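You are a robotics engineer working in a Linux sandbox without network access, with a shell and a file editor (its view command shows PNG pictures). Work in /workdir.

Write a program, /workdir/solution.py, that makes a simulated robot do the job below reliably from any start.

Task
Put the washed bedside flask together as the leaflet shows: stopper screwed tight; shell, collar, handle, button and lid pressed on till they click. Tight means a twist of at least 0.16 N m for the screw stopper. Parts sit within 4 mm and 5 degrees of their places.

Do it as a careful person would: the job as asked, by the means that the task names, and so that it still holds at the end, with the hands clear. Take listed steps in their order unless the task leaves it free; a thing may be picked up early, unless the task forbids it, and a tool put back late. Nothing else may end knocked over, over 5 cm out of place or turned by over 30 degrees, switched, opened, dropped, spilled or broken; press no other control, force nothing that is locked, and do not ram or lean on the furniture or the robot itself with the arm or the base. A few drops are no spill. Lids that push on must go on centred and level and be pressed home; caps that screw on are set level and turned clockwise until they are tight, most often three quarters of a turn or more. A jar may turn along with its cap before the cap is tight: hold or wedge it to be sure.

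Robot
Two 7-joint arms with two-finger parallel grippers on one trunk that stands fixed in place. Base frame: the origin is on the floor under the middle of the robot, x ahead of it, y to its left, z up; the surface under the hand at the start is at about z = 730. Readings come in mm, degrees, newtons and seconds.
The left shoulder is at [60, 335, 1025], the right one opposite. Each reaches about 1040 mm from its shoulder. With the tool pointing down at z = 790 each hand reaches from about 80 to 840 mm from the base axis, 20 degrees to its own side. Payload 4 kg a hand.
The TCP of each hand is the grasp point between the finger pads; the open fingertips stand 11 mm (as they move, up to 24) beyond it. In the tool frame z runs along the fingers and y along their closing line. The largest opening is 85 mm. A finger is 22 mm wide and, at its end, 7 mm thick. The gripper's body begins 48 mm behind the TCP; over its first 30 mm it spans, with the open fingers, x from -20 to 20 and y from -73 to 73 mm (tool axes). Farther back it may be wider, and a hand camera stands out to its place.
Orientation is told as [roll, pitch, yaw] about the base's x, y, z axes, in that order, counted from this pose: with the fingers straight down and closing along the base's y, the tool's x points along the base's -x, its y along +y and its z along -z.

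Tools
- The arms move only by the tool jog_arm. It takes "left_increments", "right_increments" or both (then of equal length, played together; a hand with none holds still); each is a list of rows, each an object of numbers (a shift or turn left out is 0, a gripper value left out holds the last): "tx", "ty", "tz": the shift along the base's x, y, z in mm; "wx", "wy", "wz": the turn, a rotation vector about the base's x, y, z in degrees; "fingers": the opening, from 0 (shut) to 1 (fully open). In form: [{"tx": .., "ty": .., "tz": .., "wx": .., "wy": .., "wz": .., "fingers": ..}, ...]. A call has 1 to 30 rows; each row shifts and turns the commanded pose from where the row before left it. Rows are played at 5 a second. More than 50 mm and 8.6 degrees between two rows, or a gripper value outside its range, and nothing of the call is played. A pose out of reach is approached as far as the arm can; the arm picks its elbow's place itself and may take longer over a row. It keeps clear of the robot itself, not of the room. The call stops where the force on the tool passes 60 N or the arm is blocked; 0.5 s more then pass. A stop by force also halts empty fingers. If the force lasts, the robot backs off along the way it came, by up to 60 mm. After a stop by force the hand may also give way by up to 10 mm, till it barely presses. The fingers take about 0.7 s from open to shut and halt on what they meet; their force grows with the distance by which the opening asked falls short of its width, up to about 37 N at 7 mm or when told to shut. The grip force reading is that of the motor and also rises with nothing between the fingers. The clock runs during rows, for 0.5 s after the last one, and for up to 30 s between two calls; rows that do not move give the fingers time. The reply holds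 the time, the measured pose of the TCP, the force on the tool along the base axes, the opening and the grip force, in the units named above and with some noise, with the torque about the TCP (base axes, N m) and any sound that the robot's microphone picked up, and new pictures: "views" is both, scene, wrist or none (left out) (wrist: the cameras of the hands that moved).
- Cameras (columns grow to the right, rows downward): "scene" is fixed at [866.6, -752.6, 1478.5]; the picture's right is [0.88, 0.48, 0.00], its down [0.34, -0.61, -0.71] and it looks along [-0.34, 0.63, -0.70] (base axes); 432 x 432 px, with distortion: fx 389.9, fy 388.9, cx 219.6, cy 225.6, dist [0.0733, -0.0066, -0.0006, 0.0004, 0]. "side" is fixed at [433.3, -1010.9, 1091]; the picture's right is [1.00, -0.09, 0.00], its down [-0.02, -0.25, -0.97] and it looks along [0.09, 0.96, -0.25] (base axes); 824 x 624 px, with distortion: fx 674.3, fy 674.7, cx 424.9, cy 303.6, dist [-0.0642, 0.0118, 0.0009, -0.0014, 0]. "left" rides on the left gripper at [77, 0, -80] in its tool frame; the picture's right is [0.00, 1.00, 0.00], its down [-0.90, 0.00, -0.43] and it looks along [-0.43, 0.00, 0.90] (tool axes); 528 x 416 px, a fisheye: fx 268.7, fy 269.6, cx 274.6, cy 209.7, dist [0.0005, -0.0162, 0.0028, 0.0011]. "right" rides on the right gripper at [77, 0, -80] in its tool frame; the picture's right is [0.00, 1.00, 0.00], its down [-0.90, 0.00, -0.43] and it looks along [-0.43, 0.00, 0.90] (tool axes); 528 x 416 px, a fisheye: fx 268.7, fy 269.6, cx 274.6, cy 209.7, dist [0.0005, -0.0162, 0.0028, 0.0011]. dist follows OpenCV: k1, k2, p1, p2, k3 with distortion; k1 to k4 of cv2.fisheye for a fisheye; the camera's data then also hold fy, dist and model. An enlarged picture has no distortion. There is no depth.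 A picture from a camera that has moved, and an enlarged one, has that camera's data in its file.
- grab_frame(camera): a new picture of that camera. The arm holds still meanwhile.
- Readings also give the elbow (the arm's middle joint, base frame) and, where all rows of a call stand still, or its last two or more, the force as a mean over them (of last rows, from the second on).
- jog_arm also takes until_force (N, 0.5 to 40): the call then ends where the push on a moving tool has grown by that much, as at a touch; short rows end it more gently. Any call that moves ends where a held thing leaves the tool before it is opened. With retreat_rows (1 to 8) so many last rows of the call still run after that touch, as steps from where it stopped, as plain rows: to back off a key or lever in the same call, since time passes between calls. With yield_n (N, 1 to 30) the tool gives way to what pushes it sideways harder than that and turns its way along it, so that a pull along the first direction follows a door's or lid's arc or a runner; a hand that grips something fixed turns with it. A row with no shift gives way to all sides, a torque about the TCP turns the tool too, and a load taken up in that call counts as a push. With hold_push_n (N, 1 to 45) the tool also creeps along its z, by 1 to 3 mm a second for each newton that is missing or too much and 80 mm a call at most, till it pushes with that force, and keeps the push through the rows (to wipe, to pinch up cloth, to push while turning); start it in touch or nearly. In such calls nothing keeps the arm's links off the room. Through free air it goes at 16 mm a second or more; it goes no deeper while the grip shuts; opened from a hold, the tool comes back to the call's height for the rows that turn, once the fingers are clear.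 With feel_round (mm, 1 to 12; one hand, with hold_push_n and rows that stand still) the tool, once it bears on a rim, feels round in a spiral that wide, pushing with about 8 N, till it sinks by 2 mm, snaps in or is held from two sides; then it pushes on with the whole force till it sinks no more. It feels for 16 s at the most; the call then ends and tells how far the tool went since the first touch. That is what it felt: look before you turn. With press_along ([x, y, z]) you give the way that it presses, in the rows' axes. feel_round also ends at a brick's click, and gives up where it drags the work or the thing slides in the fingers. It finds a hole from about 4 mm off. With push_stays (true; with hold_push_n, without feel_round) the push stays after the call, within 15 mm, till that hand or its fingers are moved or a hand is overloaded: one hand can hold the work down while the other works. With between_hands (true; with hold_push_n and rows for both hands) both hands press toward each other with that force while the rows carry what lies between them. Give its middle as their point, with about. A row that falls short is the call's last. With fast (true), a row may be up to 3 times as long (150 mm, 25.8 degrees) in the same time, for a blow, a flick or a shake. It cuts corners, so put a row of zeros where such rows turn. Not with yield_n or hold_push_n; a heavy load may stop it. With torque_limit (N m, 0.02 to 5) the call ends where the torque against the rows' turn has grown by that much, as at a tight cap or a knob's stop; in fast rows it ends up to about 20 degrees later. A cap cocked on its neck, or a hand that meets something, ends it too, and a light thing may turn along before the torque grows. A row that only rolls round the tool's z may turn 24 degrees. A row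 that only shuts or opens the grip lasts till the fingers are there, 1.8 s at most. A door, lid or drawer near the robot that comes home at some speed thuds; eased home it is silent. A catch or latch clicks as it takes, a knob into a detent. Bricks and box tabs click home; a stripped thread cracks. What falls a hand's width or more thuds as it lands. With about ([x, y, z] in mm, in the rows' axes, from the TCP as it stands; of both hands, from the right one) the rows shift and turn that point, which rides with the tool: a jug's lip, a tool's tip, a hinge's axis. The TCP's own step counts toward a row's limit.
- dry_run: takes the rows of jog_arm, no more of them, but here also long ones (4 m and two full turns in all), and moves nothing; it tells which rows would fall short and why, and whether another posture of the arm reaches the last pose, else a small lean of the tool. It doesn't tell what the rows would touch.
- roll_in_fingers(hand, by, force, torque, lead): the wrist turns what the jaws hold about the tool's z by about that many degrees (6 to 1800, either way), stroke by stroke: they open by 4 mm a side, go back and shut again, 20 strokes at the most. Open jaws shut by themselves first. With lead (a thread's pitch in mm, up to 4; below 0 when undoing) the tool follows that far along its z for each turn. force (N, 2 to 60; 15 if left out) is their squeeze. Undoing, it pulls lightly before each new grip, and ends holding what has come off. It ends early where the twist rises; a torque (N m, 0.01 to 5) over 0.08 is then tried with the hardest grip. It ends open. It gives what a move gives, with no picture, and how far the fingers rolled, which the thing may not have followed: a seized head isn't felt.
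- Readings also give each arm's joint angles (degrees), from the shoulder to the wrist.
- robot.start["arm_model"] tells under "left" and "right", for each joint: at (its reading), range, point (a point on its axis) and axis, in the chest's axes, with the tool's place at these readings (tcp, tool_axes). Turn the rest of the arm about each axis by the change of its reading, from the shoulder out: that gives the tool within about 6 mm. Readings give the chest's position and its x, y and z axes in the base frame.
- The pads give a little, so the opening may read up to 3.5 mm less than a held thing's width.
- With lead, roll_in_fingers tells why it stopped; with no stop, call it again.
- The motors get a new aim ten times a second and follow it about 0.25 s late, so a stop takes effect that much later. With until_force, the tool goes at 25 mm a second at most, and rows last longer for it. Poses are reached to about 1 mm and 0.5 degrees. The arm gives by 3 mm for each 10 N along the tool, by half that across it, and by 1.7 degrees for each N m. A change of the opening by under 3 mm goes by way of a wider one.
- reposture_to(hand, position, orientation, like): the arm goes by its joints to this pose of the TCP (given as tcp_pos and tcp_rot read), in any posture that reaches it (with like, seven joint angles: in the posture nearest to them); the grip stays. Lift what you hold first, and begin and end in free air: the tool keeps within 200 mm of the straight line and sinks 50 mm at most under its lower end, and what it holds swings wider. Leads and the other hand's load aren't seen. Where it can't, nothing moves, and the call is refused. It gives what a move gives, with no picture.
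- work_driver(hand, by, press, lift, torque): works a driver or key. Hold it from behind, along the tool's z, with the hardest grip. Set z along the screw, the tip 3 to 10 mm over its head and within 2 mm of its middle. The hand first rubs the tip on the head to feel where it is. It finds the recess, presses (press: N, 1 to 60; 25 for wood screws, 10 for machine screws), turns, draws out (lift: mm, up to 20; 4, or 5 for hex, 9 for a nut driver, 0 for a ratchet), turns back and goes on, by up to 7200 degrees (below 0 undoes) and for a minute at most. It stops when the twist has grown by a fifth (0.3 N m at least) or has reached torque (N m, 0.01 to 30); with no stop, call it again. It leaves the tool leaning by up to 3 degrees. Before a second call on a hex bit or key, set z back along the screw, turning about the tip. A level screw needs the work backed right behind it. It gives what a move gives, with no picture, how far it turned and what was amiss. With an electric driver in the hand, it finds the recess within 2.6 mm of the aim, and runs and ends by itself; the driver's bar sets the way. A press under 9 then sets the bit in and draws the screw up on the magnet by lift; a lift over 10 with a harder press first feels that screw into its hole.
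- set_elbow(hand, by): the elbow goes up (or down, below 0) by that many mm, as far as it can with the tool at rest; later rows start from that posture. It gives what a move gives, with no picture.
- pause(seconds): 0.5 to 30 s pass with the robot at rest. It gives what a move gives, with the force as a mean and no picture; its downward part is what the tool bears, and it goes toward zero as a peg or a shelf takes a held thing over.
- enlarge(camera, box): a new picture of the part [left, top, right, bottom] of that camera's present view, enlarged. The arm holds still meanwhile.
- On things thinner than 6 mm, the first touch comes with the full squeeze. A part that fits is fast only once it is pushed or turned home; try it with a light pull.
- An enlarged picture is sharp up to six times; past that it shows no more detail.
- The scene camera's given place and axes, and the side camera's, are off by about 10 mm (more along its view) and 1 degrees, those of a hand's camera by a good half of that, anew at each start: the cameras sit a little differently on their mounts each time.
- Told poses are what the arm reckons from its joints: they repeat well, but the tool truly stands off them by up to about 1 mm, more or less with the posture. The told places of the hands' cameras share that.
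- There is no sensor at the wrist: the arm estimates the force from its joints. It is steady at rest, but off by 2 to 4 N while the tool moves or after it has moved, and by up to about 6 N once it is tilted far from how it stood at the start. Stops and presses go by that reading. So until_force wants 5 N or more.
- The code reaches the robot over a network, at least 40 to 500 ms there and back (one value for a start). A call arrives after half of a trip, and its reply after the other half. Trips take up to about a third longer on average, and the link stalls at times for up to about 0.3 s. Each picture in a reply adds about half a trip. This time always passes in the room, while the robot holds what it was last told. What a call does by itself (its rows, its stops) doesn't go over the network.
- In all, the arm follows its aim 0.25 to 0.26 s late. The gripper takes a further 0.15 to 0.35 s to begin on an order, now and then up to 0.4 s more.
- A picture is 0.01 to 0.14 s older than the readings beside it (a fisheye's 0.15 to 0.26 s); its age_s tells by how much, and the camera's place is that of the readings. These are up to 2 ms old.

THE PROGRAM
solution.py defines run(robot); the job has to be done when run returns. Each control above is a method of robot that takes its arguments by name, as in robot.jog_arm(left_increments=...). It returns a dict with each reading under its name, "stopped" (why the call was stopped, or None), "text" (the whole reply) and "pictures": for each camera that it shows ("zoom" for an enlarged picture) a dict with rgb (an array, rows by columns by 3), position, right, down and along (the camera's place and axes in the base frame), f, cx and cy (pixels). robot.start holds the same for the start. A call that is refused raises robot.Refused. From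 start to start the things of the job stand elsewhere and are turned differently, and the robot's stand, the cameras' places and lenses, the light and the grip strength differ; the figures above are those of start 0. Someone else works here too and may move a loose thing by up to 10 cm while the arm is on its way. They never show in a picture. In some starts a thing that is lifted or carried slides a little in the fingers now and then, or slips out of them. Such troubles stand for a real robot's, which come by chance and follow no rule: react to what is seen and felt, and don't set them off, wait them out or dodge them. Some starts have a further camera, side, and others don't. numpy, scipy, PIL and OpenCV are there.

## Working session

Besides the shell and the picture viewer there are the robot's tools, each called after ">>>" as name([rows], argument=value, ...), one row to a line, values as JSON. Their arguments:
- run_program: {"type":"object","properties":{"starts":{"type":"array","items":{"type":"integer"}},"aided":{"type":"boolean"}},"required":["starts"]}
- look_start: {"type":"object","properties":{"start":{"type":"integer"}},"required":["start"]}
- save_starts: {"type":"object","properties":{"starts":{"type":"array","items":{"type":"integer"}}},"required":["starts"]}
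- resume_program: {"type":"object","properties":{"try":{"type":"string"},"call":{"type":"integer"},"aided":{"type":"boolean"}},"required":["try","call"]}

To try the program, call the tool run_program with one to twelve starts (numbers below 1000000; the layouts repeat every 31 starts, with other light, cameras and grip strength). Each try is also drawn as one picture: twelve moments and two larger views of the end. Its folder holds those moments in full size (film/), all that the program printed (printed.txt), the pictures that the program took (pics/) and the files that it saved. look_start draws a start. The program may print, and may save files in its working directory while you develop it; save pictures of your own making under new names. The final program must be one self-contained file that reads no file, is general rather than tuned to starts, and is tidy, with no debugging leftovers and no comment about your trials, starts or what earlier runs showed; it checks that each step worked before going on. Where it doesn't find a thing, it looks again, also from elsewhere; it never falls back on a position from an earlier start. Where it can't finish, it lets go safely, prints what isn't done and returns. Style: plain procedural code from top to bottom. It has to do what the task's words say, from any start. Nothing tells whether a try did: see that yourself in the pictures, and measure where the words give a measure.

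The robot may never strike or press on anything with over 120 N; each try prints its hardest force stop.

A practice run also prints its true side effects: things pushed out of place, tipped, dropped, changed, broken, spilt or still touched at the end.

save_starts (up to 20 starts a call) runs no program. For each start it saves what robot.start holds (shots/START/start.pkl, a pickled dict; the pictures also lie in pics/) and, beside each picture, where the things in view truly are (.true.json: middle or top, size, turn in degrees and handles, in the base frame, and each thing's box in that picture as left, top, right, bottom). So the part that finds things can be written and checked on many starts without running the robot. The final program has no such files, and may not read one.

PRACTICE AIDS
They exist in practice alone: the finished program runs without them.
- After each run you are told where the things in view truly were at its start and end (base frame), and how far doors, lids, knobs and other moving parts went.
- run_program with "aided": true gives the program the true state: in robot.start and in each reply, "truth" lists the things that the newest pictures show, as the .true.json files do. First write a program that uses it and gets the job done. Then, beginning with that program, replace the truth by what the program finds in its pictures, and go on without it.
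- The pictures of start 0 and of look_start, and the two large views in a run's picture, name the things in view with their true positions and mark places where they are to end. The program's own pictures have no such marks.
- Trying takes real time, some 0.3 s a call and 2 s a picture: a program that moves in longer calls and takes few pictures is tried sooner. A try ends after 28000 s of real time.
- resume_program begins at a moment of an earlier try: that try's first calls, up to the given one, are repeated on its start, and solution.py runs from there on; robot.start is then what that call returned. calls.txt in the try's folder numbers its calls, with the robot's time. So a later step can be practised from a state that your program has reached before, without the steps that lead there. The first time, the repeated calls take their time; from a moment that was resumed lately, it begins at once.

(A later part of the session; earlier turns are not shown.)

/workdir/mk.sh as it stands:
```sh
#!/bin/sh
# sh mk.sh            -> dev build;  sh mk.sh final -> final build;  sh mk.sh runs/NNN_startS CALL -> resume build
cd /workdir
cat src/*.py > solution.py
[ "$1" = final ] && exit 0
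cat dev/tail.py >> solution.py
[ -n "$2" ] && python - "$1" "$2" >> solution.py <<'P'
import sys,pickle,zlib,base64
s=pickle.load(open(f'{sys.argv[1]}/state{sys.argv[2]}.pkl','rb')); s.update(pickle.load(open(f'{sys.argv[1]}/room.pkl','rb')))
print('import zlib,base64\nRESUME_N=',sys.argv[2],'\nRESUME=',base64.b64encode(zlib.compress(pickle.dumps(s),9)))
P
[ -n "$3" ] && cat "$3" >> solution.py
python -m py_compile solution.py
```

```bash
cd /workdir; cat src/g_plan.py
```

```text
# ---------------------------------------------------------------- planning

def arm_posture(hand, pose):
    """Joint angles, elbow and wrist of the arm when it holds this pose with its elbow up."""
    wrist = apply(pose, [0, 0, -TOOL_LENGTH])
    span = wrist - SHOULDERS[hand]
    length = np.linalg.norm(span)
    at_shoulder, at_wrist = (np.degrees(np.arccos(np.clip((a * a + length ** 2 - b * b) / (2 * a * length), -1, 1)))
                             for a, b in ((UPPER_ARM, FOREARM), (FOREARM, UPPER_ARM)))
    pitch, bend = np.degrees(np.arccos(span[2] / length)) - at_shoulder, at_shoulder + at_wrist
    upper_arm = frame(SHOULDERS[hand], (0, 0, heading(span))) @ frame(turn=(0, pitch, 0))
    local = (upper_arm @ frame(turn=(0, bend, 0)))[:3, :3].T @ pose[:3, :3]
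    side = SIDES[hand]
    joints = [-side * heading(span), pitch, 0, bend, side * heading(local[:, 2]),
              np.degrees(np.arccos(np.clip(local[2, 2], -1, 1))), -side * heading(local[2])]
    return np.array(joints), apply(upper_arm, [0, 0, UPPER_ARM]), wrist


def within_limits(hand, pose):
    (_, pitch, _, bend, roll, flex, _), _, wrist = arm_posture(hand, pose)
    return pitch > -8 and 10 < bend < 144 and abs(roll) < 160 and flex < 116 and wrist[0] > 130


def strain(hand, pose, spare=0.0):
    """How awkward the pose is for the arm; infinite when less than spare is left to one of its limits."""
    (_, pitch, _, bend, roll, flex, spin), _, wrist = arm_posture(hand, pose)
    across = max(-SIDES[hand] * wrist[1], -SIDES[hand] * pose[1, 3])
    if spare > min(pitch + 2, bend - 17, 141 - bend, 135 - abs(roll), flex - 12, 113 - flex, 163 - abs(spin),
                   295 - across, wrist[0] - 160):
        return np.inf
    excess = [40 - bend, bend - 120, 10 - pitch, abs(roll) - 110, 30 - flex, (abs(spin) - 110) / 2, across - 220,
              (240 - wrist[0]) / 2]
    excess += [150 - np.linalg.norm(wrist - place) for place in state["shunned"][hand]]
    return np.clip(excess, 0, None).sum() / 30


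@functools.cache
def hand_points(opening):
    """Points on the fingers, the palm and the cameras, in the tool's frame."""
    blocks = [(-30, -38, -170, 30, 38, -70), (-38, -25, -170, 38, 25, -85), (-55, -20, -122, -30, 20, -85),
              (38, -22, -115, 100, 22, -76), (38, -45, -168, 77, 45, -138)]
    grids = [list(itertools.product(*np.linspace(block[:3], block[3:], 4).T)) for block in blocks]
    return np.vstack([*[link[::3] if index > 3 else link for index, link in enumerate(finger_links(opening))], *grids])


def arm_points(hand, pose, opening):
    """Points of the hand and of the arm's middle line, with the thickness around each."""
    _, elbow, wrist = arm_posture(hand, pose)
    outside = apply(pose, hand_points(round(opening)))
    middle = np.vstack([np.linspace(apply(pose, [0, 0, -190]), wrist, 5), np.linspace(wrist, elbow, 9)])
    return np.vstack([np.insert(outside, 3, 0, axis=1), np.insert(middle, 3, 52, axis=1)])


def clearance(points, skip):
    """Distances of the points from the room and from the parts not skipped, where that is under 120."""
    cells = np.clip(np.round((points - CORNER) / STEP), 0, np.subtract(state["room"].shape, 1)).astype(int)
    gaps = state["room"][tuple(cells.T)].astype(float)
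    low, high = points[:, :2].min(0) - 180, points[:, :2].max(0) + 180
    for name, pose in state["places"].items():
        if name not in skip and (lying(pose) or np.all((pose[:2, 3] > low) & (pose[:2, 3] < high))):
            gaps = np.minimum(gaps, gap_to(name, pose, points, upright(pose)))
    return gaps


def over_table(pose, width):
    """Tells whether the whole hand stays above the table, on a part of this width and a little more open."""
    points = np.vstack([hand_points(round(width)), hand_points(min(85, round(width + 14)))])
    return np.all(points @ pose[2, :3] + pose[2, 3] > TABLE + np.where(points[:, 2] < -25, 7, 1.2))


def pose_cost(hand, pose, opening, skip, rise=0.0):
    """The cost of holding this pose and of rising from it."""
    if not over_table(pose, opening - 16):
        return np.inf
    cost = max(strain(hand, pose, 5), strain(hand, lifted(pose, rise), 3))
    if cost == np.inf:
        return cost
    points = arm_points(hand, pose, opening)
    gap = np.min(clearance(points[:, :3], skip) - points[:, 3])
    above_tips = apply(inverse(pose), points[:, :3])[:, 2] < -25
    gap = min(gap, np.min((points[:, 2] - points[:, 3])[above_tips]) - TABLE)
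    return cost + max(0, 25 - gap) ** 2 / 100 if gap > 4 else np.inf


def loose_parts():
    return [name for name in PARTS if name not in state["built"] + [held for held, _ in state["held"].values()]]


def carry_height():
    """The height at which a load passes over all loose parts."""
    return 22 + max([40] + [HEIGHTS[name] for name in loose_parts()])


def headroom(points):
    """How far the points are above the loose parts near them, which someone may have moved."""
    tops = np.full(len(points), TABLE + 25)
    for name in loose_parts():
        place = state["places"].get(name)
        near = place is None or np.hypot(*(points - middle_of(name, place)).T[:2]) < 100 + RADII[name]
        tops = np.maximum(tops, near * (TABLE + HEIGHTS[name]))
    return np.min(points[:, 2] - tops)


def inland(point):
    """How far the point lies inside the stretch of table that the parts stood on."""
    return cv2.pointPolygonTest(state["table"], (float(point[0]), float(point[1])), True)


def load_points(hand, opening):
    """Points on what the hand holds, or else its fingertips' middle, in the tool's frame."""
    name, in_hand = state["held"].get(hand, (None, None))
    return apply(in_hand, hull_points(name)) if name else np.array([[0, 0, finger_reach(opening)]])


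def room_for(hand, pose, opening):
    """The least distance of the arm and its load from anything."""
    load = np.insert(apply(pose, load_points(hand, opening)), 3, 0, axis=1)
    points = np.vstack([arm_points(hand, pose, opening), load])
    return np.min(clearance(points[:, :3], state["held"].get(hand, [])[:1]) - points[:, 3])


def cheapest_path(first, last, step_cost, estimate):
    """The cheapest path through a grid that never goes back along its first axis; None if there is none."""
    steps = [step for step in itertools.product((0, 1), (-1, 0, 1), (-1, 0, 1)) if any(step)]
    queue, done = [(0, 0, [first])], set()
    while queue:
        _, cost, path = heapq.heappop(queue)
        if path[-1] == last:
            return path
        if path[-1] not in done:
            done.add(path[-1])
            for node in {tuple(map(sum, zip(path[-1], step))) for step in steps} - done:
                total = cost + step_cost(path[-1], node)
                if total < np.inf:
                    heapq.heappush(queue, (total + estimate(node), total, [*path, node]))
    return None


def route(hand, start, end, opening):
    """Poses of a clear way from start to end, over or around things. A load is kept low over the table."""
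    outside = np.vstack([hand_points(round(opening))[::5], load_points(hand, opening)])
    burden = 0.5 * (hand in state["held"])
    line = [start, *way(hand, start, lifted(end, (start - end)[2, 3]), 25 if burden else 34)[:-1], end]
    heights = [apply(pose, outside)[:, 2].min() - TABLE - 12 for pose in line]
    first, last = ((index, 0, math.ceil(heights[index] / 25)) for index in (0, len(line) - 1))
    sideways, least = unit(np.cross([0, 0, 1], (end - start)[:3, 3])), min(3, 2 * room_for(hand, start, opening) - 1)

    @functools.cache
    def pose_at(along, aside, level):
        return frame(25 * aside * sideways) @ lifted(line[along], 25 * level - heights[along])

    @functools.cache
    def in_reach(along, aside, level):
        in_grid = along < len(line) and abs(aside) < 8 and 0 <= level < 22
        return in_grid and within_limits(hand, pose_at(along, aside, level))

    @functools.cache
    def risk(node):
        pose = pose_at(*node)
        room = room_for(hand, pose, opening)
        crowding = (max(0, 25 - room) / 4) ** 2
        crowding += np.clip(6 - headroom(apply(pose, outside)) / 2, 0, 2.5 if burden else 100)
        brink = np.clip(10 - inland(pose[:3, 3]), 0, 80) / 20 if burden else 0
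        return crowding + brink + min(strain(hand, pose), 6) if room > least else np.inf

    def step_cost(a, b):
        if not (b == last or in_reach(*b)) or math.dist(pose_at(*a)[:3, 3], pose_at(*b)[:3, 3]) > 48:
            return np.inf
        return math.dist(a, b) * (1 + burden * b[2] + (max(risk(a), risk(b)) if a[:2] != b[:2] else 0))

    path = cheapest_path(first, last, step_cost, lambda node: math.dist(node, last) * (1.2 + 3 * burden))
    return path and [*(pose_at(*node) for node in path), end]


def grip_pose(name, turn, tilt):
    """The tool's pose in the frame of a standing part that it grips, and the part's width there."""
    width, depth, _ = GRIPS[name]
    offset = 0
    if name == "handle":
        width, offset = (46, 2) if turn % 180 else (width, 12)
    aside = np.clip(tilt / 4, -6, 6)
    height = HEIGHTS[name] - depth + (11 - abs(aside)) * abs(np.sin(np.radians(tilt)))
    return hand_pose((offset, 0, height), turn, tilt) @ frame((aside, 0, -finger_reach(width))), width


def grip_turns(name):
    return range(0, 360, 90 if name == "handle" else 15)


def standing_grips(name, for_flask):
    turns = [turn for turn in grip_turns(name) if name != "collar" or abs(turn % 180 - 90) >= 45]
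    return [(tilt / 30 if tilt >= 0 else -tilt / 8, *grip_pose(name, turn, tilt))
            for turn in ([0] if name == "handle" and for_flask else turns)
            for tilt in (range(-10, 51, 10) if for_flask else range(-30, 71, 10))]


def grip_at(point, turn, tilt, width, beyond, aside=0):
    """The tool's pose with its fingertips that far beyond a point, and that far aside."""
    return hand_pose(point, turn, tilt) @ frame((aside, 0, beyond - finger_reach(width)))


def meets_spout(place, tool, width):
    """Tells whether a wider piece of the collar would meet the fingers as they come down and shut."""
    x, y, z = np.vstack([apply(inverse(lifted(tool, rise)) @ place, hull_points("collar")) for rise in (0, 15, 30)]).T
    return np.any((abs(x) < 14) & (abs(y) > width / 2 + 1.2) & (z < finger_reach(width) + 2))


def fallen_grips(name):
    """Grips from above on a part that has fallen, for each turn of the fingers in the part's frame."""
    place, grips = state["places"][name], {}
    for rank, (width, x, z, axis) in enumerate(GIRTHS[name]):
        outside = hand_points(min(85, round(width + 16)))
        for turn, tilt, (beyond, aside) in itertools.product(SPAN_TURNS[axis], range(-175, 180, 10), PAD_SPOTS):
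            grip = frame((x, 0, z), turn) @ grip_at((0, 0, 0), 0, tilt, width, beyond, aside)
            pose = place @ grip
            if (lean_of(pose) < 72 and abs(pose[2, 1]) < 0.6 and over_table(pose, width)
                    and gap_to(name, inverse(grip), outside[outside[:, 2] < -34]).min() > 3
                    and clearance(apply(pose, outside), [name]).min() > 4
                    and not (name == "collar" and meets_spout(place, pose, width))):
                cost = (lean_of(pose) / 50) ** 2 + 3 / beyond + abs(aside) / 15 + rank / 8 + 4 * abs(pose[2, 1])
                grips.setdefault(turn, []).append((cost, grip, width))
    return grips


def suited_grips(grips, rest):
    """For each tilt of the tool, the best grip with which the part can be put down in this rest."""
    best = {}
    for cost, grip, width in sorted(grips, key=lambda each: each[0]):
        key = tuple(grip[:3, 2].round(2))
        if key not in best and over_table(lifted(rest @ grip, TABLE), width):
            best[key] = (cost + (lean_of(rest @ grip) / 50) ** 2, grip, width)
    return list(best.values())


def on_flask(pose):
    return pose[2, 3] > TABLE + 5 and upright(pose)


def goal_cost(hand, name, goal, grip, width, rise):
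    """The cost of putting the part at the goal, and of standing back from the flask to look at it."""
    pose = lifted(goal @ grip, 20 * on_flask(goal))
    cost = pose_cost(hand, pose, min(85, width + 14), [name], rise)
    if cost < np.inf and on_flask(goal):
        back = frame(-60 * unit(pose[:3, 0] * [1, 1, 0])) @ lifted(pose, rise - 20)
        cost += 3 * (strain(hand, back, 1) == np.inf or room_for(hand, back, width) < 10)
    return cost


def plan_move(name, grips, goals, place=None):
    """The cheapest cost, hand, grip, width and goal for taking the part from its place to one of the goals.

    A grip is its cost, the tool's pose in the part's frame and the width. A goal is its cost, the
    part's pose and the height from which it comes down."""
    place, known, picks = state["places"][name] if place is None else place, {}, []
    rise = entry_height(name) + 10 if on_flask(place) else carry_height()
    for hand, (cost, grip, width) in itertools.product(SIDES, grips):
        cost += pose_cost(hand, lifted(place @ grip, 20 * on_flask(place)), min(85, width + 16), [name], rise)
        if cost < np.inf:
            spin = lean_and_spin(hand, place @ grip)[1]
            cost += abs(spin - lean_and_spin(hand, tool_pose(hand))[1]) / 500 + 0.2 * (hand != state["working"])
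            picks.append((cost, hand, grip, width, spin))
    best = (np.inf, None, None, None, None)
    for cost, hand, grip, width, spin in sorted(picks, key=lambda pick: pick[0]):
        for extra, goal, rise in goals:
            if cost + extra < best[0]:
                key = (hand, *np.round(goal @ grip, 1).ravel())
                if key not in known:
                    known[key] = goal_cost(hand, name, goal, grip, width, rise), lean_and_spin(hand, goal @ grip)[1]
                total = cost + extra + known[key][0] + abs(known[key][1] - spin) / 500
                if total < best[0]:
                    best = (total, hand, grip, width, goal)
    return best


def seat_pose(name, target, yaw=0):
    """Where the part goes on the flask, given the pose of the part that it is lined up with."""
    height = TABLE + SEATS[name][0] + THREAD_DEPTH * (name == "stopper")
    if name == "handle":
        return frame((*target[:2, 3], height), (0, 0, heading(target[:, 0]))) @ frame((HANDLE_OFFSET, 0, 0))
    return frame((*target[:2, 3], height), (0, 0, yaw))


def entry_height(name):
    """How far above its seat the part is clear of what it goes into."""
    top = max(state["places"][each][2, 3] + HEIGHTS[each] for each in state["built"])
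    return 23 if name == "handle" else top + 6 - seat_pose(name, np.eye(4))[2, 3]


def top_pose(hand, name, place, spin=0):
    """The pose of the hand that fastens the part from above."""
    yaw = bearing(hand, place[:3, 3]) + 180 + spin
    if name == "stopper":
        return frame(place[:3, 3]) @ grip_pose(name, yaw, 0)[0]
    return backed(hand_pose(apply(place, [0, 0, HEIGHTS[name]]), yaw), finger_reach(PRESS_OPENING))


def plan_side_grip(hand, name, place):
    """The cheapest cost and grip for holding the flask by its shell, or by its collar from the spout's side."""
    flask, outside = state["built"] + ["collar"], hand_points(85)
    collar = state["places"]["collar"]
    pieces = [("collar", collar)] + [("handle", seat_pose("handle", collar))] * (name == "collar" or "handle" in flask)
    (width, height, *tilts), plans = SIDE_GRIPS[name], [(np.inf, None)]
    for turn, tilt in itertools.product(range(0, 360, 10), tilts):
        grip = grip_at((0, 0, height), turn, tilt, width, 7)
        pose, swing = place @ grip, heading(grip[:, 2]) * (name == "collar")
        crossing = SIDES[hand] * pose[1, 2]
        if crossing > 0.2 or abs(swing) > 55 or strain(hand, pose, 5) == np.inf:
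            continue
        if all(gap_to(*piece, apply(pose, outside[outside[:, 2] < -30])).min() > 6 for piece in pieces):
            cost = max(pose_cost(hand, backed(pose, back), 85, flask) for back in (0, SIDE_RUN))
            plans.append((cost + 0.5 * (1 + crossing) + (swing / 70) ** 2, grip))
    return min(plans, key=lambda plan: plan[0])


def plan_fastening(name, held):
    """The cheapest cost, hand over the named part, hand that holds the flask, and grip on the held part."""
    seat, plans = seat_pose(name, state["places"]["shell"]), []
    for hand, holder in itertools.permutations(SIDES):
        cost, grip = plan_side_grip(holder, held, state["places"][held])
        plans.append((cost + strain(hand, lifted(top_pose(hand, name, seat), 30), 3), hand, holder, grip))
    return min(plans, key=lambda plan: plan[0])


def later_cost(collar):
    """With the collar in this pose: the cost of fastening, of fitting the handle, and of its being in the way."""
    stand, state["places"]["collar"] = state["places"]["collar"], collar
    cost = plan_fastening("collar", "shell")[0] + plan_fastening("lid", "collar")[0]
    if cost < np.inf:
        seat, grips = seat_pose("handle", collar), standing_grips("handle", True)
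        costs = [extra + pose_cost(hand, lifted(seat @ grip, 20), 30, ["handle"], 70) + REGRIP_COST
                 for hand in SIDES for extra, grip, _ in grips]
        if "handle" in state["places"]:
            costs.append(plan_move("handle", grips, [(0, seat, 70)])[0])
        gaps = [np.linalg.norm((seat - place)[:2, 3]) for name, place in state["places"].items() if name in PARTS[-4:]]
        cost += min(costs) + (110 - min([110, *gaps])) / 15
    state["places"]["collar"] = stand
    return cost


def flask_goals(name):
    target = state["places"][SEATS[name][1]]
    if name == "handle":
        return [(0, seat_pose(name, target), 70)]
    seats = [seat_pose(name, target, yaw) for yaw in range(0, 360, 15)]
    return [(later_cost(seat) if name == "collar" else 0, seat, entry_height(name) + 10) for seat in seats]


def spot_costs(name, spots):
    """How ill each spot suits the part: too far from or near to a shoulder, or crowded."""
    spans = np.array([np.linalg.norm((spots - shoulder)[:, :2], axis=1) for shoulder in SHOULDERS.values()])
    low, high = (clearance(spots + [0, 0, z], [name]) for z in (5, 100))
    low = low - RADII[name]
    cost = ((spans - 600).clip(0) + (380 - spans).clip(0)).sum(0) / 120 + (spans.min(0) - 610).clip(0) / 30
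    if name == "foot":
        ahead, aside = spots[:, 0], np.abs(spots[:, 1])
        cost += (400 - ahead).clip(0) / 60 + (aside - 160).clip(0) / 50 + (aside - 272).clip(0)
    return cost + (40 - low).clip(0) / 30 + (110 - high).clip(0) / 80, low


def free_spots(name, count):
    """The best free spots of the table for the part, with their costs."""
    low, high = state["table"].min((0, 1)), state["table"].max((0, 1))
    spots = np.array([(x, y, TABLE) for x in np.arange(low[0], high[0], 8) for y in np.arange(low[1], high[1], 8)
                      if inland((x, y)) > 8])
    costs, gaps = spot_costs(name, spots)
    costs[gaps < 14] = np.inf
    best = []
    for _ in range(count):
        best.append((costs.min(), spots[costs.argmin()]))
        costs[np.linalg.norm(spots - best[-1][1], axis=1) < 60] = np.inf
    return best


def table_goals(name, spots, rest=np.eye(4)):
    """Goals in which the part rests in this way on one of the spots."""
    goals = [(cost, frame(spot, (0, 0, yaw)) @ rest, carry_height())
             for cost, spot in spots for yaw in range(0, 360, 15)]
    return [goal for goal in goals if clearance(apply(goal[1], hull_points(name)), [name]).min() > 8]


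def plan_raising(name):
    """Plans to stand a fallen part up. A flat one may be let go aslant, and one on its head may be laid down.

    Where the hands have no room for any of that, the part is moved as it lies."""
    place, spots, grips = state["places"][name], free_spots(name, 4), fallen_grips(name)
    balance = np.degrees(np.arctan2(2 * SOLIDS[name][0][1], HEIGHTS[name]))
    ways = [(0, 0, 0)] + [(1 + tilt / 30 + drop / 20, tilt, drop)
                          for tilt in (20, 40, 60) if tilt < balance - 9 for drop in (0, 30)]
    ways += [(6, RESTS[name][1][0], 0)] * (not lying(place))
    best, raising = (np.inf, None, None, None, None), []
    for (extra, tilt, drop), side, turn in itertools.product(ways, (1, -1), grips):
        rest = lifted(resting(name, side * tilt, -turn[2]), drop)
        suited = [] if turn[0] or extra > best[0] else suited_grips(grips[turn], rest)
        if suited:
            raising.append(suited[0])
            goals = [(cost + extra, goal, rise) for cost, goal, rise in table_goals(name, spots, rest)]
            best = min(best, plan_move(name, suited, goals), key=lambda plan: plan[0])
    if best[0] < np.inf:
        return best
    rest = frame((*-middle_of(name, place)[:2], -TABLE)) @ place
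    goals = []
    for cost, goal, rise in table_goals(name, spots, rest):
        onward = [pose_cost(hand, goal @ grip, width + 16, [name]) for hand in SIDES for _, grip, width in raising[:12]]
        goals.append((cost + min([9, *onward]), goal, rise))
    return plan_move(name, [grip for each in grips.values() for grip in suited_grips(each, rest)], goals)


def plan_step(name):
    """Plans to take the part to the flask or, where that is awkward, to a handier spot first."""
    if not upright(state["places"][name]):
        return plan_raising(name)
    if name == "foot":
        return plan_move(name, standing_grips(name, False), table_goals(name, free_spots(name, 6)))
    plan_direct = functools.partial(plan_move, name, standing_grips(name, True), flask_goals(name))
    direct = plan_direct()
    if direct[0] < (2 * REGRIP_COST + 3 * (name == "collar") if name not in state["shifted"] else np.inf):
        return direct
    goals, onward = [], {}
    for cost, goal, rise in table_goals(name, free_spots(name, 6)):
        key = tuple(goal.ravel() if name == "handle" else goal[:2, 3])
        if key not in onward:
            onward[key] = min(plan_direct(goal)[0], 20)
        goals.append((cost + onward[key] / 2, goal, rise))
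    detour = plan_move(name, standing_grips(name, False), goals)
    return detour if detour[0] + REGRIP_COST < direct[0] else direct
```

```bash
cd /workdir; sh mk.sh final; python -m py_compile solution.py && wc -l solution.py && tail -5 solution.py; cp solution.py solution_041.py; rm -rf src_041; cp -r src src_041
```

```text
1938 solution.py
    assemble()
    undone = [f"find the {name}" for name in state["lost"]]
    undone += [f"{step.__name__} the {name}" for step, name in open_steps()]
    undone += ["shut a joint that has popped open"] * (state["popped"] + state["unmended"] > 0)
    print("Not done: " + ", ".join(undone) if undone else "The flask is put together.")
```

>>> run_program(starts=[129,130,131,132,133,134,135,136,137,138])

```text
start 129: the program ran to its end; ended at 744 s after 331 calls; force stops 0; side effects: none; picture: runs/041_start129/film.png
truly, at the start (base frame, mm): flask foot middle [615.0, 46.0, 741.0], turned 125.0 degrees; rubber cushion middle [809.0, -183.0, 742.0], turned 116.0 degrees; glass liner middle [823.0, -26.0, 811.0], turned 93.0 degrees; cork spacer middle [694.0, -20.0, 740.0], turned 134.0 degrees; neck seal middle [461.0, -52.0, 737.0], turned -130.0 degrees; tea strainer middle [716.0, -158.0, 764.0], turned 92.0 degrees; steel shell middle [586.0, 170.0, 805.0], turned 28.0 degrees; spout collar middle [732.0, 98.0, 762.0], turned 46.0 degrees; flask handle middle [591.0, -125.0, 788.0], turned -66.0 degrees; screw stopper middle [664.0, -232.0, 747.0], turned -12.0 degrees; pour button middle [652.0, -87.0, 741.0], turned -50.0 degrees; steel lid middle [805.0, -302.0, 753.0], turned 59.0 degrees; leaflet middle [893.0, 182.0, 863.0], turned -42.0 degrees
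truly, at the end (base frame, mm): flask foot middle [531.0, 35.0, 741.0], turned 111.0 degrees; rubber cushion middle [531.0, 35.0, 754.0], turned 117.0 degrees; glass liner middle [532.0, 35.0, 847.0], turned 108.0 degrees; cork spacer middle [532.0, 35.0, 897.0], turned 151.0 degrees; neck seal middle [531.0, 35.0, 925.0], turned -116.0 degrees; tea strainer middle [532.0, 35.0, 922.0], turned 124.0 degrees; steel shell middle [531.0, 35.0, 817.0], turned 14.0 degrees; spout collar middle [532.0, 31.0, 914.0], turned -74.0 degrees; flask handle middle [549.0, -26.0, 865.0], turned -73.0 degrees; screw stopper middle [531.0, 35.0, 955.0], turned -161.0 degrees; pour button middle [531.0, 35.0, 973.0], turned -34.0 degrees; steel lid middle [531.0, 35.0, 970.0], turned 89.0 degrees; door lever middle [679.0, 695.0, 1021.0], turned to -0.0 degrees (shut 0.0, open 40.0)
truly, parts that move: door lever turns from 0 (shut) to 40 (open) degrees: -0 at the start, -0 to -0 on the way, -0 at the end
The flask is put together.

start 130: the program ran to its end; ended at 800 s after 389 calls; force stops 0; side effects: none; picture: runs/041_start130/film.png
truly, at the start (base frame, mm): flask foot middle [639.0, -81.0, 741.0], turned -144.0 degrees; rubber cushion middle [419.0, -66.0, 742.0], turned -106.0 degrees; glass liner middle [789.0, -29.0, 811.0], turned -29.0 degrees; cork spacer middle [549.0, -12.0, 740.0], turned 41.0 degrees; neck seal middle [675.0, 60.0, 737.0], turned 10.0 degrees; tea strainer middle [573.0, 75.0, 764.0], turned 154.0 degrees; steel shell middle [462.0, 92.0, 805.0], turned 31.0 degrees; spout collar middle [757.0, -192.0, 762.0], turned -42.0 degrees; flask handle middle [944.0, -166.0, 788.0], turned -58.0 degrees; screw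 stopper middle [566.0, -167.0, 747.0], turned -82.0 degrees; pour button middle [636.0, -188.0, 741.0], turned -143.0 degrees; steel lid middle [662.0, -326.0, 753.0], turned 80.0 degrees; leaflet middle [813.0, 202.0, 863.0], turned -53.0 degrees
truly, at the end (base frame, mm): flask foot middle [500.0, -106.0, 741.0], turned -145.0 degrees; rubber cushion middle [500.0, -106.0, 754.0], turned -122.0 degrees; glass liner middle [500.0, -106.0, 847.0], turned -60.0 degrees; cork spacer middle [500.0, -106.0, 897.0], turned 40.0 degrees; neck seal middle [500.0, -106.0, 925.0], turned -5.0 degrees; tea strainer middle [500.0, -105.0, 922.0], turned 138.0 degrees; steel shell middle [500.0, -106.0, 817.0], turned 15.0 degrees; spout collar middle [501.0, -102.0, 914.0], turned 74.0 degrees; flask handle middle [516.0, -45.0, 865.0], turned 76.0 degrees; screw stopper middle [500.0, -106.0, 955.0], turned 52.0 degrees; pour button middle [500.0, -106.0, 973.0], turned -127.0 degrees; steel lid middle [500.0, -105.0, 971.0], turned 109.0 degrees; door lever middle [644.0, 660.0, 1021.0], turned to -0.0 degrees (shut 0.0, open 40.0); door middle [440.0, 864.0, 999.0], turned to 0.0 degrees (shut 0.0, open 100.0)
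truly, parts that move: room light switch rocker turns from -7 (shut) to 7 (open) degrees: 7 at the start, 7 to 7 on the way, 7 at the end; door lever turns from 0 (shut) to 40 (open) degrees: -0 at the start, -0 to -0 on the way, -0 at the end; door turns from 0 (shut) to 100 (open) degrees: 0 at the start, 0 to 0 on the way, 0 at the end
The flask is put together.

start 131: the program ran to its end; ended at 641 s after 343 calls; force stops 0; side effects: none; picture: runs/041_start131/film.png
truly, at the start (base frame, mm): flask foot middle [325.0, -157.0, 741.0], turned -137.0 degrees; rubber cushion middle [387.0, 168.0, 742.0], turned 54.0 degrees; glass liner middle [338.0, 14.0, 811.0], turned -37.0 degrees; cork spacer middle [452.0, 43.0, 740.0], turned -54.0 degrees; neck seal middle [307.0, 126.0, 737.0], turned 22.0 degrees; tea strainer middle [481.0, -305.0, 764.0], turned 31.0 degrees; steel shell middle [614.0, 112.0, 805.0], turned -126.0 degrees; spout collar middle [362.0, -294.0, 762.0], turned 43.0 degrees; flask handle middle [453.0, -412.0, 788.0], turned -36.0 degrees; screw stopper middle [492.0, -117.0, 747.0], turned -165.0 degrees; pour button middle [550.0, -47.0, 741.0], turned -146.0 degrees; steel lid middle [383.0, -441.0, 753.0], turned 2.0 degrees; shampoo bottle middle [490.0, -555.0, 794.0], turned -85.0 degrees; shower gel bottle middle [360.0, -550.0, 794.0], turned -87.0 degrees; leaflet middle [738.0, -197.0, 863.0], turned -96.0 degrees; drip dish middle [585.0, -615.0, 739.0], turned -88.0 degrees
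truly, at the end (base frame, mm): flask foot middle [394.0, -155.0, 741.0], turned -137.0 degrees; rubber cushion middle [395.0, -155.0, 754.0], turned 24.0 degrees; glass liner middle [394.0, -154.0, 847.0], turned -36.0 degrees; cork spacer middle [394.0, -155.0, 897.0], turned -70.0 degrees; neck seal middle [394.0, -154.0, 925.0], turned -9.0 degrees; tea strainer middle [394.0, -155.0, 922.0], turned 66.0 degrees; steel shell middle [394.0, -155.0, 817.0], turned -156.0 degrees; spout collar middle [395.0, -159.0, 914.0], turned -76.0 degrees; flask handle middle [410.0, -216.0, 865.0], turned -76.0 degrees; screw stopper middle [394.0, -155.0, 955.0], turned 14.0 degrees; pour button middle [394.0, -155.0, 973.0], turned -149.0 degrees; steel lid middle [395.0, -155.0, 971.0], turned 52.0 degrees; shampoo bottle middle [490.0, -555.0, 794.0], turned -85.0 degrees; shower gel bottle middle [360.0, -550.0, 794.0], turned -87.0 degrees; conditioner bottle middle [365.0, -640.0, 794.0], turned -96.0 degrees; drip dish middle [585.0, -615.0, 739.0], turned -88.0 degrees
collar: it is turned differently
button: it is not where it was
The flask is put together.

start 132: the program ran to its end; ended at 801 s after 359 calls; force stops 0; side effects: none; picture: runs/041_start132/film.png
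truly, at the start (base frame, mm): flask foot middle [709.0, -146.0, 741.0], turned 95.0 degrees; rubber cushion middle [323.0, 2.0, 742.0], turned -21.0 degrees; glass liner middle [405.0, 118.0, 811.0], turned 55.0 degrees; cork spacer middle [484.0, -155.0, 740.0], turned 126.0 degrees; neck seal middle [509.0, 76.0, 737.0], turned -28.0 degrees; tea strainer middle [799.0, -432.0, 764.0], turned 21.0 degrees; steel shell middle [539.0, -26.0, 805.0], turned 148.0 degrees; spout collar middle [858.0, -319.0, 762.0], turned 159.0 degrees; flask handle middle [629.0, -313.0, 788.0], turned 56.0 degrees; screw stopper middle [606.0, -179.0, 747.0], turned -42.0 degrees; pour button middle [683.0, -243.0, 741.0], turned 72.0 degrees; steel lid middle [729.0, -355.0, 753.0], turned 115.0 degrees; leaflet middle [822.0, 167.0, 863.0], turned -41.0 degrees
truly, at the end (base frame, mm): flask foot middle [403.0, -64.0, 741.0], turned 109.0 degrees; rubber cushion middle [403.0, -64.0, 754.0], turned -37.0 degrees; glass liner middle [402.0, -65.0, 847.0], turned 39.0 degrees; cork spacer middle [403.0, -64.0, 897.0], turned 141.0 degrees; neck seal middle [403.0, -64.0, 925.0], turned -28.0 degrees; tea strainer middle [403.0, -64.0, 922.0], turned 51.0 degrees; steel shell middle [403.0, -64.0, 817.0], turned 147.0 degrees; spout collar middle [401.0, -61.0, 914.0], turned 119.0 degrees; flask handle middle [373.0, -9.0, 865.0], turned 119.0 degrees; screw stopper middle [403.0, -64.0, 955.0], turned 152.0 degrees; pour button middle [403.0, -64.0, 973.0], turned 103.0 degrees; steel lid middle [403.0, -64.0, 970.0], turned 160.0 degrees; door lever middle [609.0, 625.0, 1021.0], turned to -0.0 degrees (shut 0.0, open 40.0); door middle [404.0, 829.0, 999.0], turned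 to 0.0 degrees (shut 0.0, open 100.0)
truly, parts that move: door lever turns from 0 (shut) to 40 (open) degrees: -0 at the start, -0 to -0 on the way, -0 at the end; door turns from 0 (shut) to 100 (open) degrees: 0 at the start, 0 to 0 on the way, 0 at the end
collar: it is turned differently
button: it is not where it was
The flask is put together.

start 133: the program ran to its end; ended at 646 s after 330 calls; force stops 0; side effects: none; picture: runs/041_start133/film.png
truly, at the start (base frame, mm): flask foot middle [454.0, -88.0, 741.0], turned -122.0 degrees; rubber cushion middle [488.0, -232.0, 742.0], turned -47.0 degrees; glass liner middle [516.0, 76.0, 811.0], turned 106.0 degrees; cork spacer middle [328.0, -2.0, 740.0], turned 111.0 degrees; neck seal middle [433.0, 11.0, 737.0], turned 7.0 degrees; tea strainer middle [378.0, 130.0, 764.0], turned 12.0 degrees; steel shell middle [648.0, 169.0, 805.0], turned 45.0 degrees; spout collar middle [619.0, -210.0, 762.0], turned 108.0 degrees; flask handle middle [420.0, -426.0, 788.0], turned 21.0 degrees; screw stopper middle [326.0, -218.0, 747.0], turned 97.0 degrees; pour button middle [529.0, -309.0, 741.0], turned -157.0 degrees; steel lid middle [345.0, -314.0, 753.0], turned 177.0 degrees; shower gel bottle middle [410.0, -500.0, 794.0], turned -87.0 degrees; shampoo bottle middle [540.0, -505.0, 794.0], turned -85.0 degrees; conditioner bottle middle [415.0, -590.0, 794.0], turned -96.0 degrees
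truly, at the end (base frame, mm): flask foot middle [453.0, -87.0, 741.0], turned -121.0 degrees; rubber cushion middle [453.0, -86.0, 754.0], turned -31.0 degrees; glass liner middle [452.0, -87.0, 847.0], turned 92.0 degrees; cork spacer middle [453.0, -87.0, 897.0], turned 111.0 degrees; neck seal middle [452.0, -86.0, 925.0], turned 7.0 degrees; tea strainer middle [452.0, -86.0, 922.0], turned -17.0 degrees; steel shell middle [453.0, -87.0, 817.0], turned 16.0 degrees; spout collar middle [451.0, -83.0, 914.0], turned 121.0 degrees; flask handle middle [420.0, -32.0, 865.0], turned 121.0 degrees; screw stopper middle [453.0, -87.0, 955.0], turned -68.0 degrees; pour button middle [452.0, -87.0, 973.0], turned -127.0 degrees; steel lid middle [452.0, -87.0, 970.0], turned -153.0 degrees; shower gel bottle middle [410.0, -500.0, 794.0], turned -87.0 degrees; shampoo bottle middle [540.0, -505.0, 794.0], turned -85.0 degrees; conditioner bottle middle [415.0, -590.0, 794.0], turned -96.0 degrees; drip dish middle [635.0, -565.0, 739.0], turned -88.0 degrees
The flask is put together.

start 134: the program ran to its end; ended at 681 s after 312 calls; force stops 0; side effects: none; picture: runs/041_start134/film.png
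truly, at the start (base frame, mm): flask foot middle [514.0, -17.0, 741.0], turned -18.0 degrees; rubber cushion middle [537.0, -168.0, 742.0], turned 56.0 degrees; glass liner middle [651.0, 78.0, 811.0], turned 36.0 degrees; cork spacer middle [663.0, -106.0, 740.0], turned -146.0 degrees; neck seal middle [318.0, 51.0, 737.0], turned 95.0 degrees; tea strainer middle [580.0, 181.0, 764.0], turned -122.0 degrees; steel shell middle [406.0, 111.0, 805.0], turned -75.0 degrees; spout collar middle [754.0, -25.0, 762.0], turned -116.0 degrees; flask handle middle [906.0, -102.0, 788.0], turned -84.0 degrees; screw stopper middle [674.0, -257.0, 747.0], turned -2.0 degrees; pour button middle [604.0, -210.0, 741.0], turned -10.0 degrees; steel lid middle [757.0, -198.0, 753.0], turned 160.0 degrees; leaflet middle [785.0, 265.0, 863.0], turned -55.0 degrees; shower gel bottle middle [856.0, -417.0, 794.0], turned -42.0 degrees
truly, at the end (base frame, mm): flask foot middle [514.0, -15.0, 741.0], turned -18.0 degrees; rubber cushion middle [514.0, -15.0, 754.0], turned 70.0 degrees; glass liner middle [513.0, -16.0, 847.0], turned 18.0 degrees; cork spacer middle [513.0, -15.0, 897.0], turned -138.0 degrees; neck seal middle [513.0, -15.0, 925.0], turned 79.0 degrees; tea strainer middle [513.0, -16.0, 922.0], turned -138.0 degrees; steel shell middle [514.0, -15.0, 817.0], turned -92.0 degrees; spout collar middle [513.0, -19.0, 914.0], turned -105.0 degrees; flask handle middle [497.0, -76.0, 865.0], turned -106.0 degrees; screw stopper middle [514.0, -15.0, 955.0], turned -153.0 degrees; pour button middle [514.0, -15.0, 973.0], turned 6.0 degrees; steel lid middle [514.0, -15.0, 971.0], turned -170.0 degrees; door lever middle [609.0, 695.0, 1021.0], turned to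 -0.0 degrees (shut 0.0, open 40.0)
truly, parts that move: door lever turns from 0 (shut) to 40 (open) degrees: -0 at the start, -0 to -0 on the way, -0 at the end
liner: it has slid in the fingers
The flask is put together.

start 135: the program ran to its end; ended at 734 s after 327 calls; force stops 0; side effects: none; picture: runs/041_start135/film.png
truly, at the start (base frame, mm): flask foot middle [335.0, 75.0, 741.0], turned 77.0 degrees; rubber cushion middle [245.0, -127.0, 742.0], turned 52.0 degrees; glass liner middle [511.0, 172.0, 811.0], turned 107.0 degrees; cork spacer middle [608.0, 324.0, 740.0], turned 154.0 degrees; neck seal middle [255.0, 292.0, 737.0], turned -75.0 degrees; tea strainer middle [273.0, 177.0, 764.0], turned -65.0 degrees; steel shell middle [419.0, 270.0, 805.0], turned 79.0 degrees; spout collar middle [507.0, 45.0, 762.0], turned 29.0 degrees; flask handle middle [385.0, -47.0, 788.0], turned -65.0 degrees; screw stopper middle [524.0, -288.0, 747.0], turned -179.0 degrees; pour button middle [306.0, -6.0, 741.0], turned 150.0 degrees; steel lid middle [343.0, -202.0, 753.0], turned -73.0 degrees; leaflet middle [736.0, 7.0, 863.0], turned -100.0 degrees; shampoo bottle middle [440.0, -405.0, 794.0], turned -85.0 degrees; shower gel bottle middle [310.0, -400.0, 794.0], turned -87.0 degrees; drip dish middle [535.0, -465.0, 739.0], turned -88.0 degrees
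truly, at the end (base frame, mm): flask foot middle [507.0, -89.0, 741.0], turned 47.0 degrees; rubber cushion middle [507.0, -89.0, 754.0], turned 81.0 degrees; glass liner middle [507.0, -89.0, 847.0], turned 47.0 degrees; cork spacer middle [507.0, -89.0, 897.0], turned 109.0 degrees; neck seal middle [507.0, -89.0, 925.0], turned -120.0 degrees; tea strainer middle [507.0, -89.0, 922.0], turned -111.0 degrees; steel shell middle [507.0, -89.0, 817.0], turned 49.0 degrees; spout collar middle [508.0, -93.0, 914.0], turned -75.0 degrees; flask handle middle [523.0, -150.0, 865.0], turned -75.0 degrees; screw stopper middle [507.0, -89.0, 955.0], turned 30.0 degrees; pour button middle [507.0, -89.0, 973.0], turned 120.0 degrees; steel lid middle [507.0, -89.0, 970.0], turned -58.0 degrees; shampoo bottle middle [440.0, -405.0, 794.0], turned -85.0 degrees; conditioner bottle middle [315.0, -490.0, 794.0], turned -96.0 degrees; shower gel bottle middle [310.0, -400.0, 794.0], turned -87.0 degrees; drip dish middle [535.0, -465.0, 739.0], turned -88.0 degrees
truly, parts that move: room light switch rocker turns from -7 (shut) to 7 (open) degrees: 7 at the start, 7 to 7 on the way, 7 at the end
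The flask is put together.

start 136: the program ran to its end; ended at 973 s after 483 calls; force stops 0; side effects: none; picture: runs/041_start136/film.png
truly, at the start (base frame, mm): flask foot middle [519.0, 62.0, 741.0], turned 158.0 degrees; rubber cushion middle [746.0, -263.0, 742.0], turned 153.0 degrees; glass liner middle [484.0, 206.0, 811.0], turned -163.0 degrees; cork spacer middle [654.0, -124.0, 740.0], turned -34.0 degrees; neck seal middle [411.0, 29.0, 737.0], turned 1.0 degrees; tea strainer middle [603.0, -184.0, 764.0], turned -124.0 degrees; steel shell middle [598.0, -31.0, 805.0], turned 48.0 degrees; spout collar middle [757.0, -46.0, 762.0], turned 145.0 degrees; flask handle middle [945.0, -158.0, 788.0], turned 43.0 degrees; screw stopper middle [661.0, -317.0, 747.0], turned -176.0 degrees; pour button middle [531.0, -180.0, 741.0], turned -13.0 degrees; steel lid middle [828.0, -335.0, 753.0], turned -70.0 degrees; leaflet middle [884.0, 146.0, 863.0], turned -46.0 degrees
truly, at the end (base frame, mm): flask foot middle [518.0, 63.0, 741.0], turned 156.0 degrees; rubber cushion middle [518.0, 63.0, 754.0], turned -179.0 degrees; glass liner middle [517.0, 64.0, 847.0], turned -179.0 degrees; cork spacer middle [517.0, 63.0, 897.0], turned -32.0 degrees; neck seal middle [518.0, 63.0, 925.0], turned 0.0 degrees; tea strainer middle [517.0, 63.0, 922.0], turned -95.0 degrees; steel shell middle [518.0, 63.0, 817.0], turned 61.0 degrees; spout collar middle [517.0, 66.0, 914.0], turned 103.0 degrees; flask handle middle [504.0, 124.0, 865.0], turned 102.0 degrees; screw stopper middle [518.0, 63.0, 955.0], turned 12.0 degrees; pour button middle [518.0, 63.0, 973.0], turned 17.0 degrees; steel lid middle [518.0, 63.0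, 970.0], turned -24.0 degrees; door lever middle [609.0, 695.0, 1021.0], turned to -0.0 degrees (shut 0.0, open 40.0); room light switch rocker middle [838.0, 414.0, 1243.0], turned to 7.0 degrees (shut -7.0, open 7.0)
truly, parts that move: room light switch rocker turns from -7 (shut) to 7 (open) degrees: 7 at the start, 7 to 7 on the way, 7 at the end; door lever turns from 0 (shut) to 40 (open) degrees: -0 at the start, -0 to -0 on the way, -0 at the end
spacer: stopped in row 9 (right hand): the held thing left the tool; the commanded pose is now the measured one
stopper: stopped in row 14 (right hand): the held thing left the tool; the commanded pose is now the measured one
The flask is put together.

start 137: the program ran to its end; ended at 652 s after 334 calls; force stops 0; side effects: none; picture: runs/041_start137/film.png
truly, at the start (base frame, mm): flask foot middle [557.0, 42.0, 741.0], turned 123.0 degrees; rubber cushion middle [555.0, -160.0, 742.0], turned -79.0 degrees; glass liner middle [609.0, 215.0, 811.0], turned 81.0 degrees; cork spacer middle [398.0, 186.0, 740.0], turned -148.0 degrees; neck seal middle [315.0, 128.0, 737.0], turned 42.0 degrees; tea strainer middle [430.0, 83.0, 764.0], turned -5.0 degrees; steel shell middle [503.0, 264.0, 805.0], turned -47.0 degrees; spout collar middle [647.0, -70.0, 762.0], turned 91.0 degrees; flask handle middle [710.0, -160.0, 788.0], turned 49.0 degrees; screw stopper middle [730.0, -2.0, 747.0], turned -30.0 degrees; pour button middle [689.0, 91.0, 741.0], turned 12.0 degrees; steel lid middle [854.0, -230.0, 753.0], turned -168.0 degrees; leaflet middle [819.0, 308.0, 863.0], turned -52.0 degrees; shower gel bottle middle [856.0, -346.0, 794.0], turned -42.0 degrees
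truly, at the end (base frame, mm): flask foot middle [557.0, 44.0, 741.0], turned 122.0 degrees; rubber cushion middle [557.0, 44.0, 754.0], turned -49.0 degrees; glass liner middle [557.0, 43.0, 847.0], turned 66.0 degrees; cork spacer middle [557.0, 44.0, 897.0], turned -164.0 degrees; neck seal middle [557.0, 43.0, 925.0], turned 12.0 degrees; tea strainer middle [557.0, 43.0, 922.0], turned -4.0 degrees; steel shell middle [557.0, 44.0, 817.0], turned -62.0 degrees; spout collar middle [556.0, 47.0, 914.0], turned 105.0 degrees; flask handle middle [541.0, 105.0, 865.0], turned 105.0 degrees; screw stopper middle [557.0, 44.0, 955.0], turned 126.0 degrees; pour button middle [557.0, 44.0, 973.0], turned -3.0 degrees; steel lid middle [557.0, 44.0, 970.0], turned -137.0 degrees; door lever middle [609.0, 766.0, 1021.0], turned to -0.0 degrees (shut 0.0, open 40.0); room light switch rocker middle [838.0, 485.0, 1243.0], turned to 7.0 degrees (shut -7.0, open 7.0)
truly, parts that move: room light switch rocker turns from -7 (shut) to 7 (open) degrees: 7 at the start, 7 to 7 on the way, 7 at the end; door lever turns from 0 (shut) to 40 (open) degrees: -0 at the start, -0 to -0 on the way, -0 at the end
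cushion: it is not where it was
The flask is put together.

start 138: the program ran to its end; ended at 591 s after 303 calls; force stops 0; side effects: none; picture: runs/041_start138/film.png
truly, at the start (base frame, mm): flask foot middle [505.0, -50.0, 741.0], turned -90.0 degrees; rubber cushion middle [429.0, -44.0, 742.0], turned 89.0 degrees; glass liner middle [641.0, 95.0, 811.0], turned -10.0 degrees; cork spacer middle [531.0, 141.0, 740.0], turned 174.0 degrees; neck seal middle [423.0, 133.0, 737.0], turned -170.0 degrees; tea strainer middle [558.0, 60.0, 764.0], turned 128.0 degrees; steel shell middle [602.0, -187.0, 805.0], turned -42.0 degrees; spout collar middle [629.0, -43.0, 762.0], turned -93.0 degrees; flask handle middle [354.0, -40.0, 788.0], turned 162.0 degrees; screw stopper middle [342.0, 53.0, 747.0], turned 12.0 degrees; pour button middle [442.0, -213.0, 741.0], turned -7.0 degrees; steel lid middle [406.0, -304.0, 753.0], turned 16.0 degrees; shampoo bottle middle [540.0, -505.0, 794.0], turned -85.0 degrees; shower gel bottle middle [410.0, -500.0, 794.0], turned -87.0 degrees; drip dish middle [635.0, -565.0, 739.0], turned -88.0 degrees; conditioner bottle middle [415.0, -590.0, 794.0], turned -96.0 degrees
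truly, at the end (base frame, mm): flask foot middle [506.0, -52.0, 741.0], turned -91.0 degrees; rubber cushion middle [507.0, -52.0, 754.0], turned 89.0 degrees; glass liner middle [506.0, -50.0, 847.0], turned -26.0 degrees; cork spacer middle [507.0, -51.0, 897.0], turned 158.0 degrees; neck seal middle [506.0, -51.0, 925.0], turned 175.0 degrees; tea strainer middle [506.0, -51.0, 922.0], turned 126.0 degrees; steel shell middle [506.0, -52.0, 817.0], turned -28.0 degrees; spout collar middle [504.0, -55.0, 914.0], turned -121.0 degrees; flask handle middle [474.0, -106.0, 865.0], turned -121.0 degrees; screw stopper middle [506.0, -52.0, 955.0], turned -180.0 degrees; pour button middle [506.0, -52.0, 973.0], turned 8.0 degrees; steel lid middle [506.0, -52.0, 970.0], turned 46.0 degrees; shower gel bottle middle [410.0, -500.0, 794.0], turned -87.0 degrees; shampoo bottle middle [540.0, -505.0, 794.0], turned -85.0 degrees; conditioner bottle middle [415.0, -590.0, 794.0], turned -96.0 degrees; drip dish middle [635.0, -565.0, 739.0], turned -88.0 degrees
The flask is put together.
```

```bash
cd /workdir; ls runs/041_start136 runs/041_start136/pics | head -30; head -5 runs/041_start136/calls.txt | cut -c1-300; grep -c . runs/041_start136/calls.txt; grep -i -n "snap\|heard\|torque" runs/041_start136/calls.txt | cut -c1-250 | head -20; cat dev/twist.py
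```

```text
runs/041_start136:
calls.txt
film
film.png
pics
printed.txt
solution.py

runs/041_start136/pics:
000_left.json
000_left.png
000_right.json
000_right.png
000_scene.json
000_scene.png
000_side.json
000_side.png
007_left.json
007_left.png
010_left.json
010_left.png
012_left.json
012_left.png
015_left.json
015_left.png
017_left.json
017_left.png
023_right.json
023_right.png
025_right.json
1 0.9 s jog_arm
2 1.9 s jog_arm
3 4.9 s jog_arm
4 7.2 s jog_arm
5 8.6 s set_elbow
483
import sys,re
for d in sys.argv[1:]:
    groups=[[]]
    for l in open(d+'/dev.txt'):
        m=re.search(r'pause Tz (\S+) (\S+)',l)
        if m: groups[-1].append((float(m[1])-float(m[2]))/2)
        elif 'torque_limit' in l and groups[-1]: groups.append([])
    print(d[5:],' | '.join(' '.join(f'{abs(v-sum(g[-3:])/3):.2f}'[1:] for v in g[2:-3]) for g in groups if g), 'heard', ','.join(re.findall(r'heard: (\w+)',open(d+'/dev.txt').read())))
```

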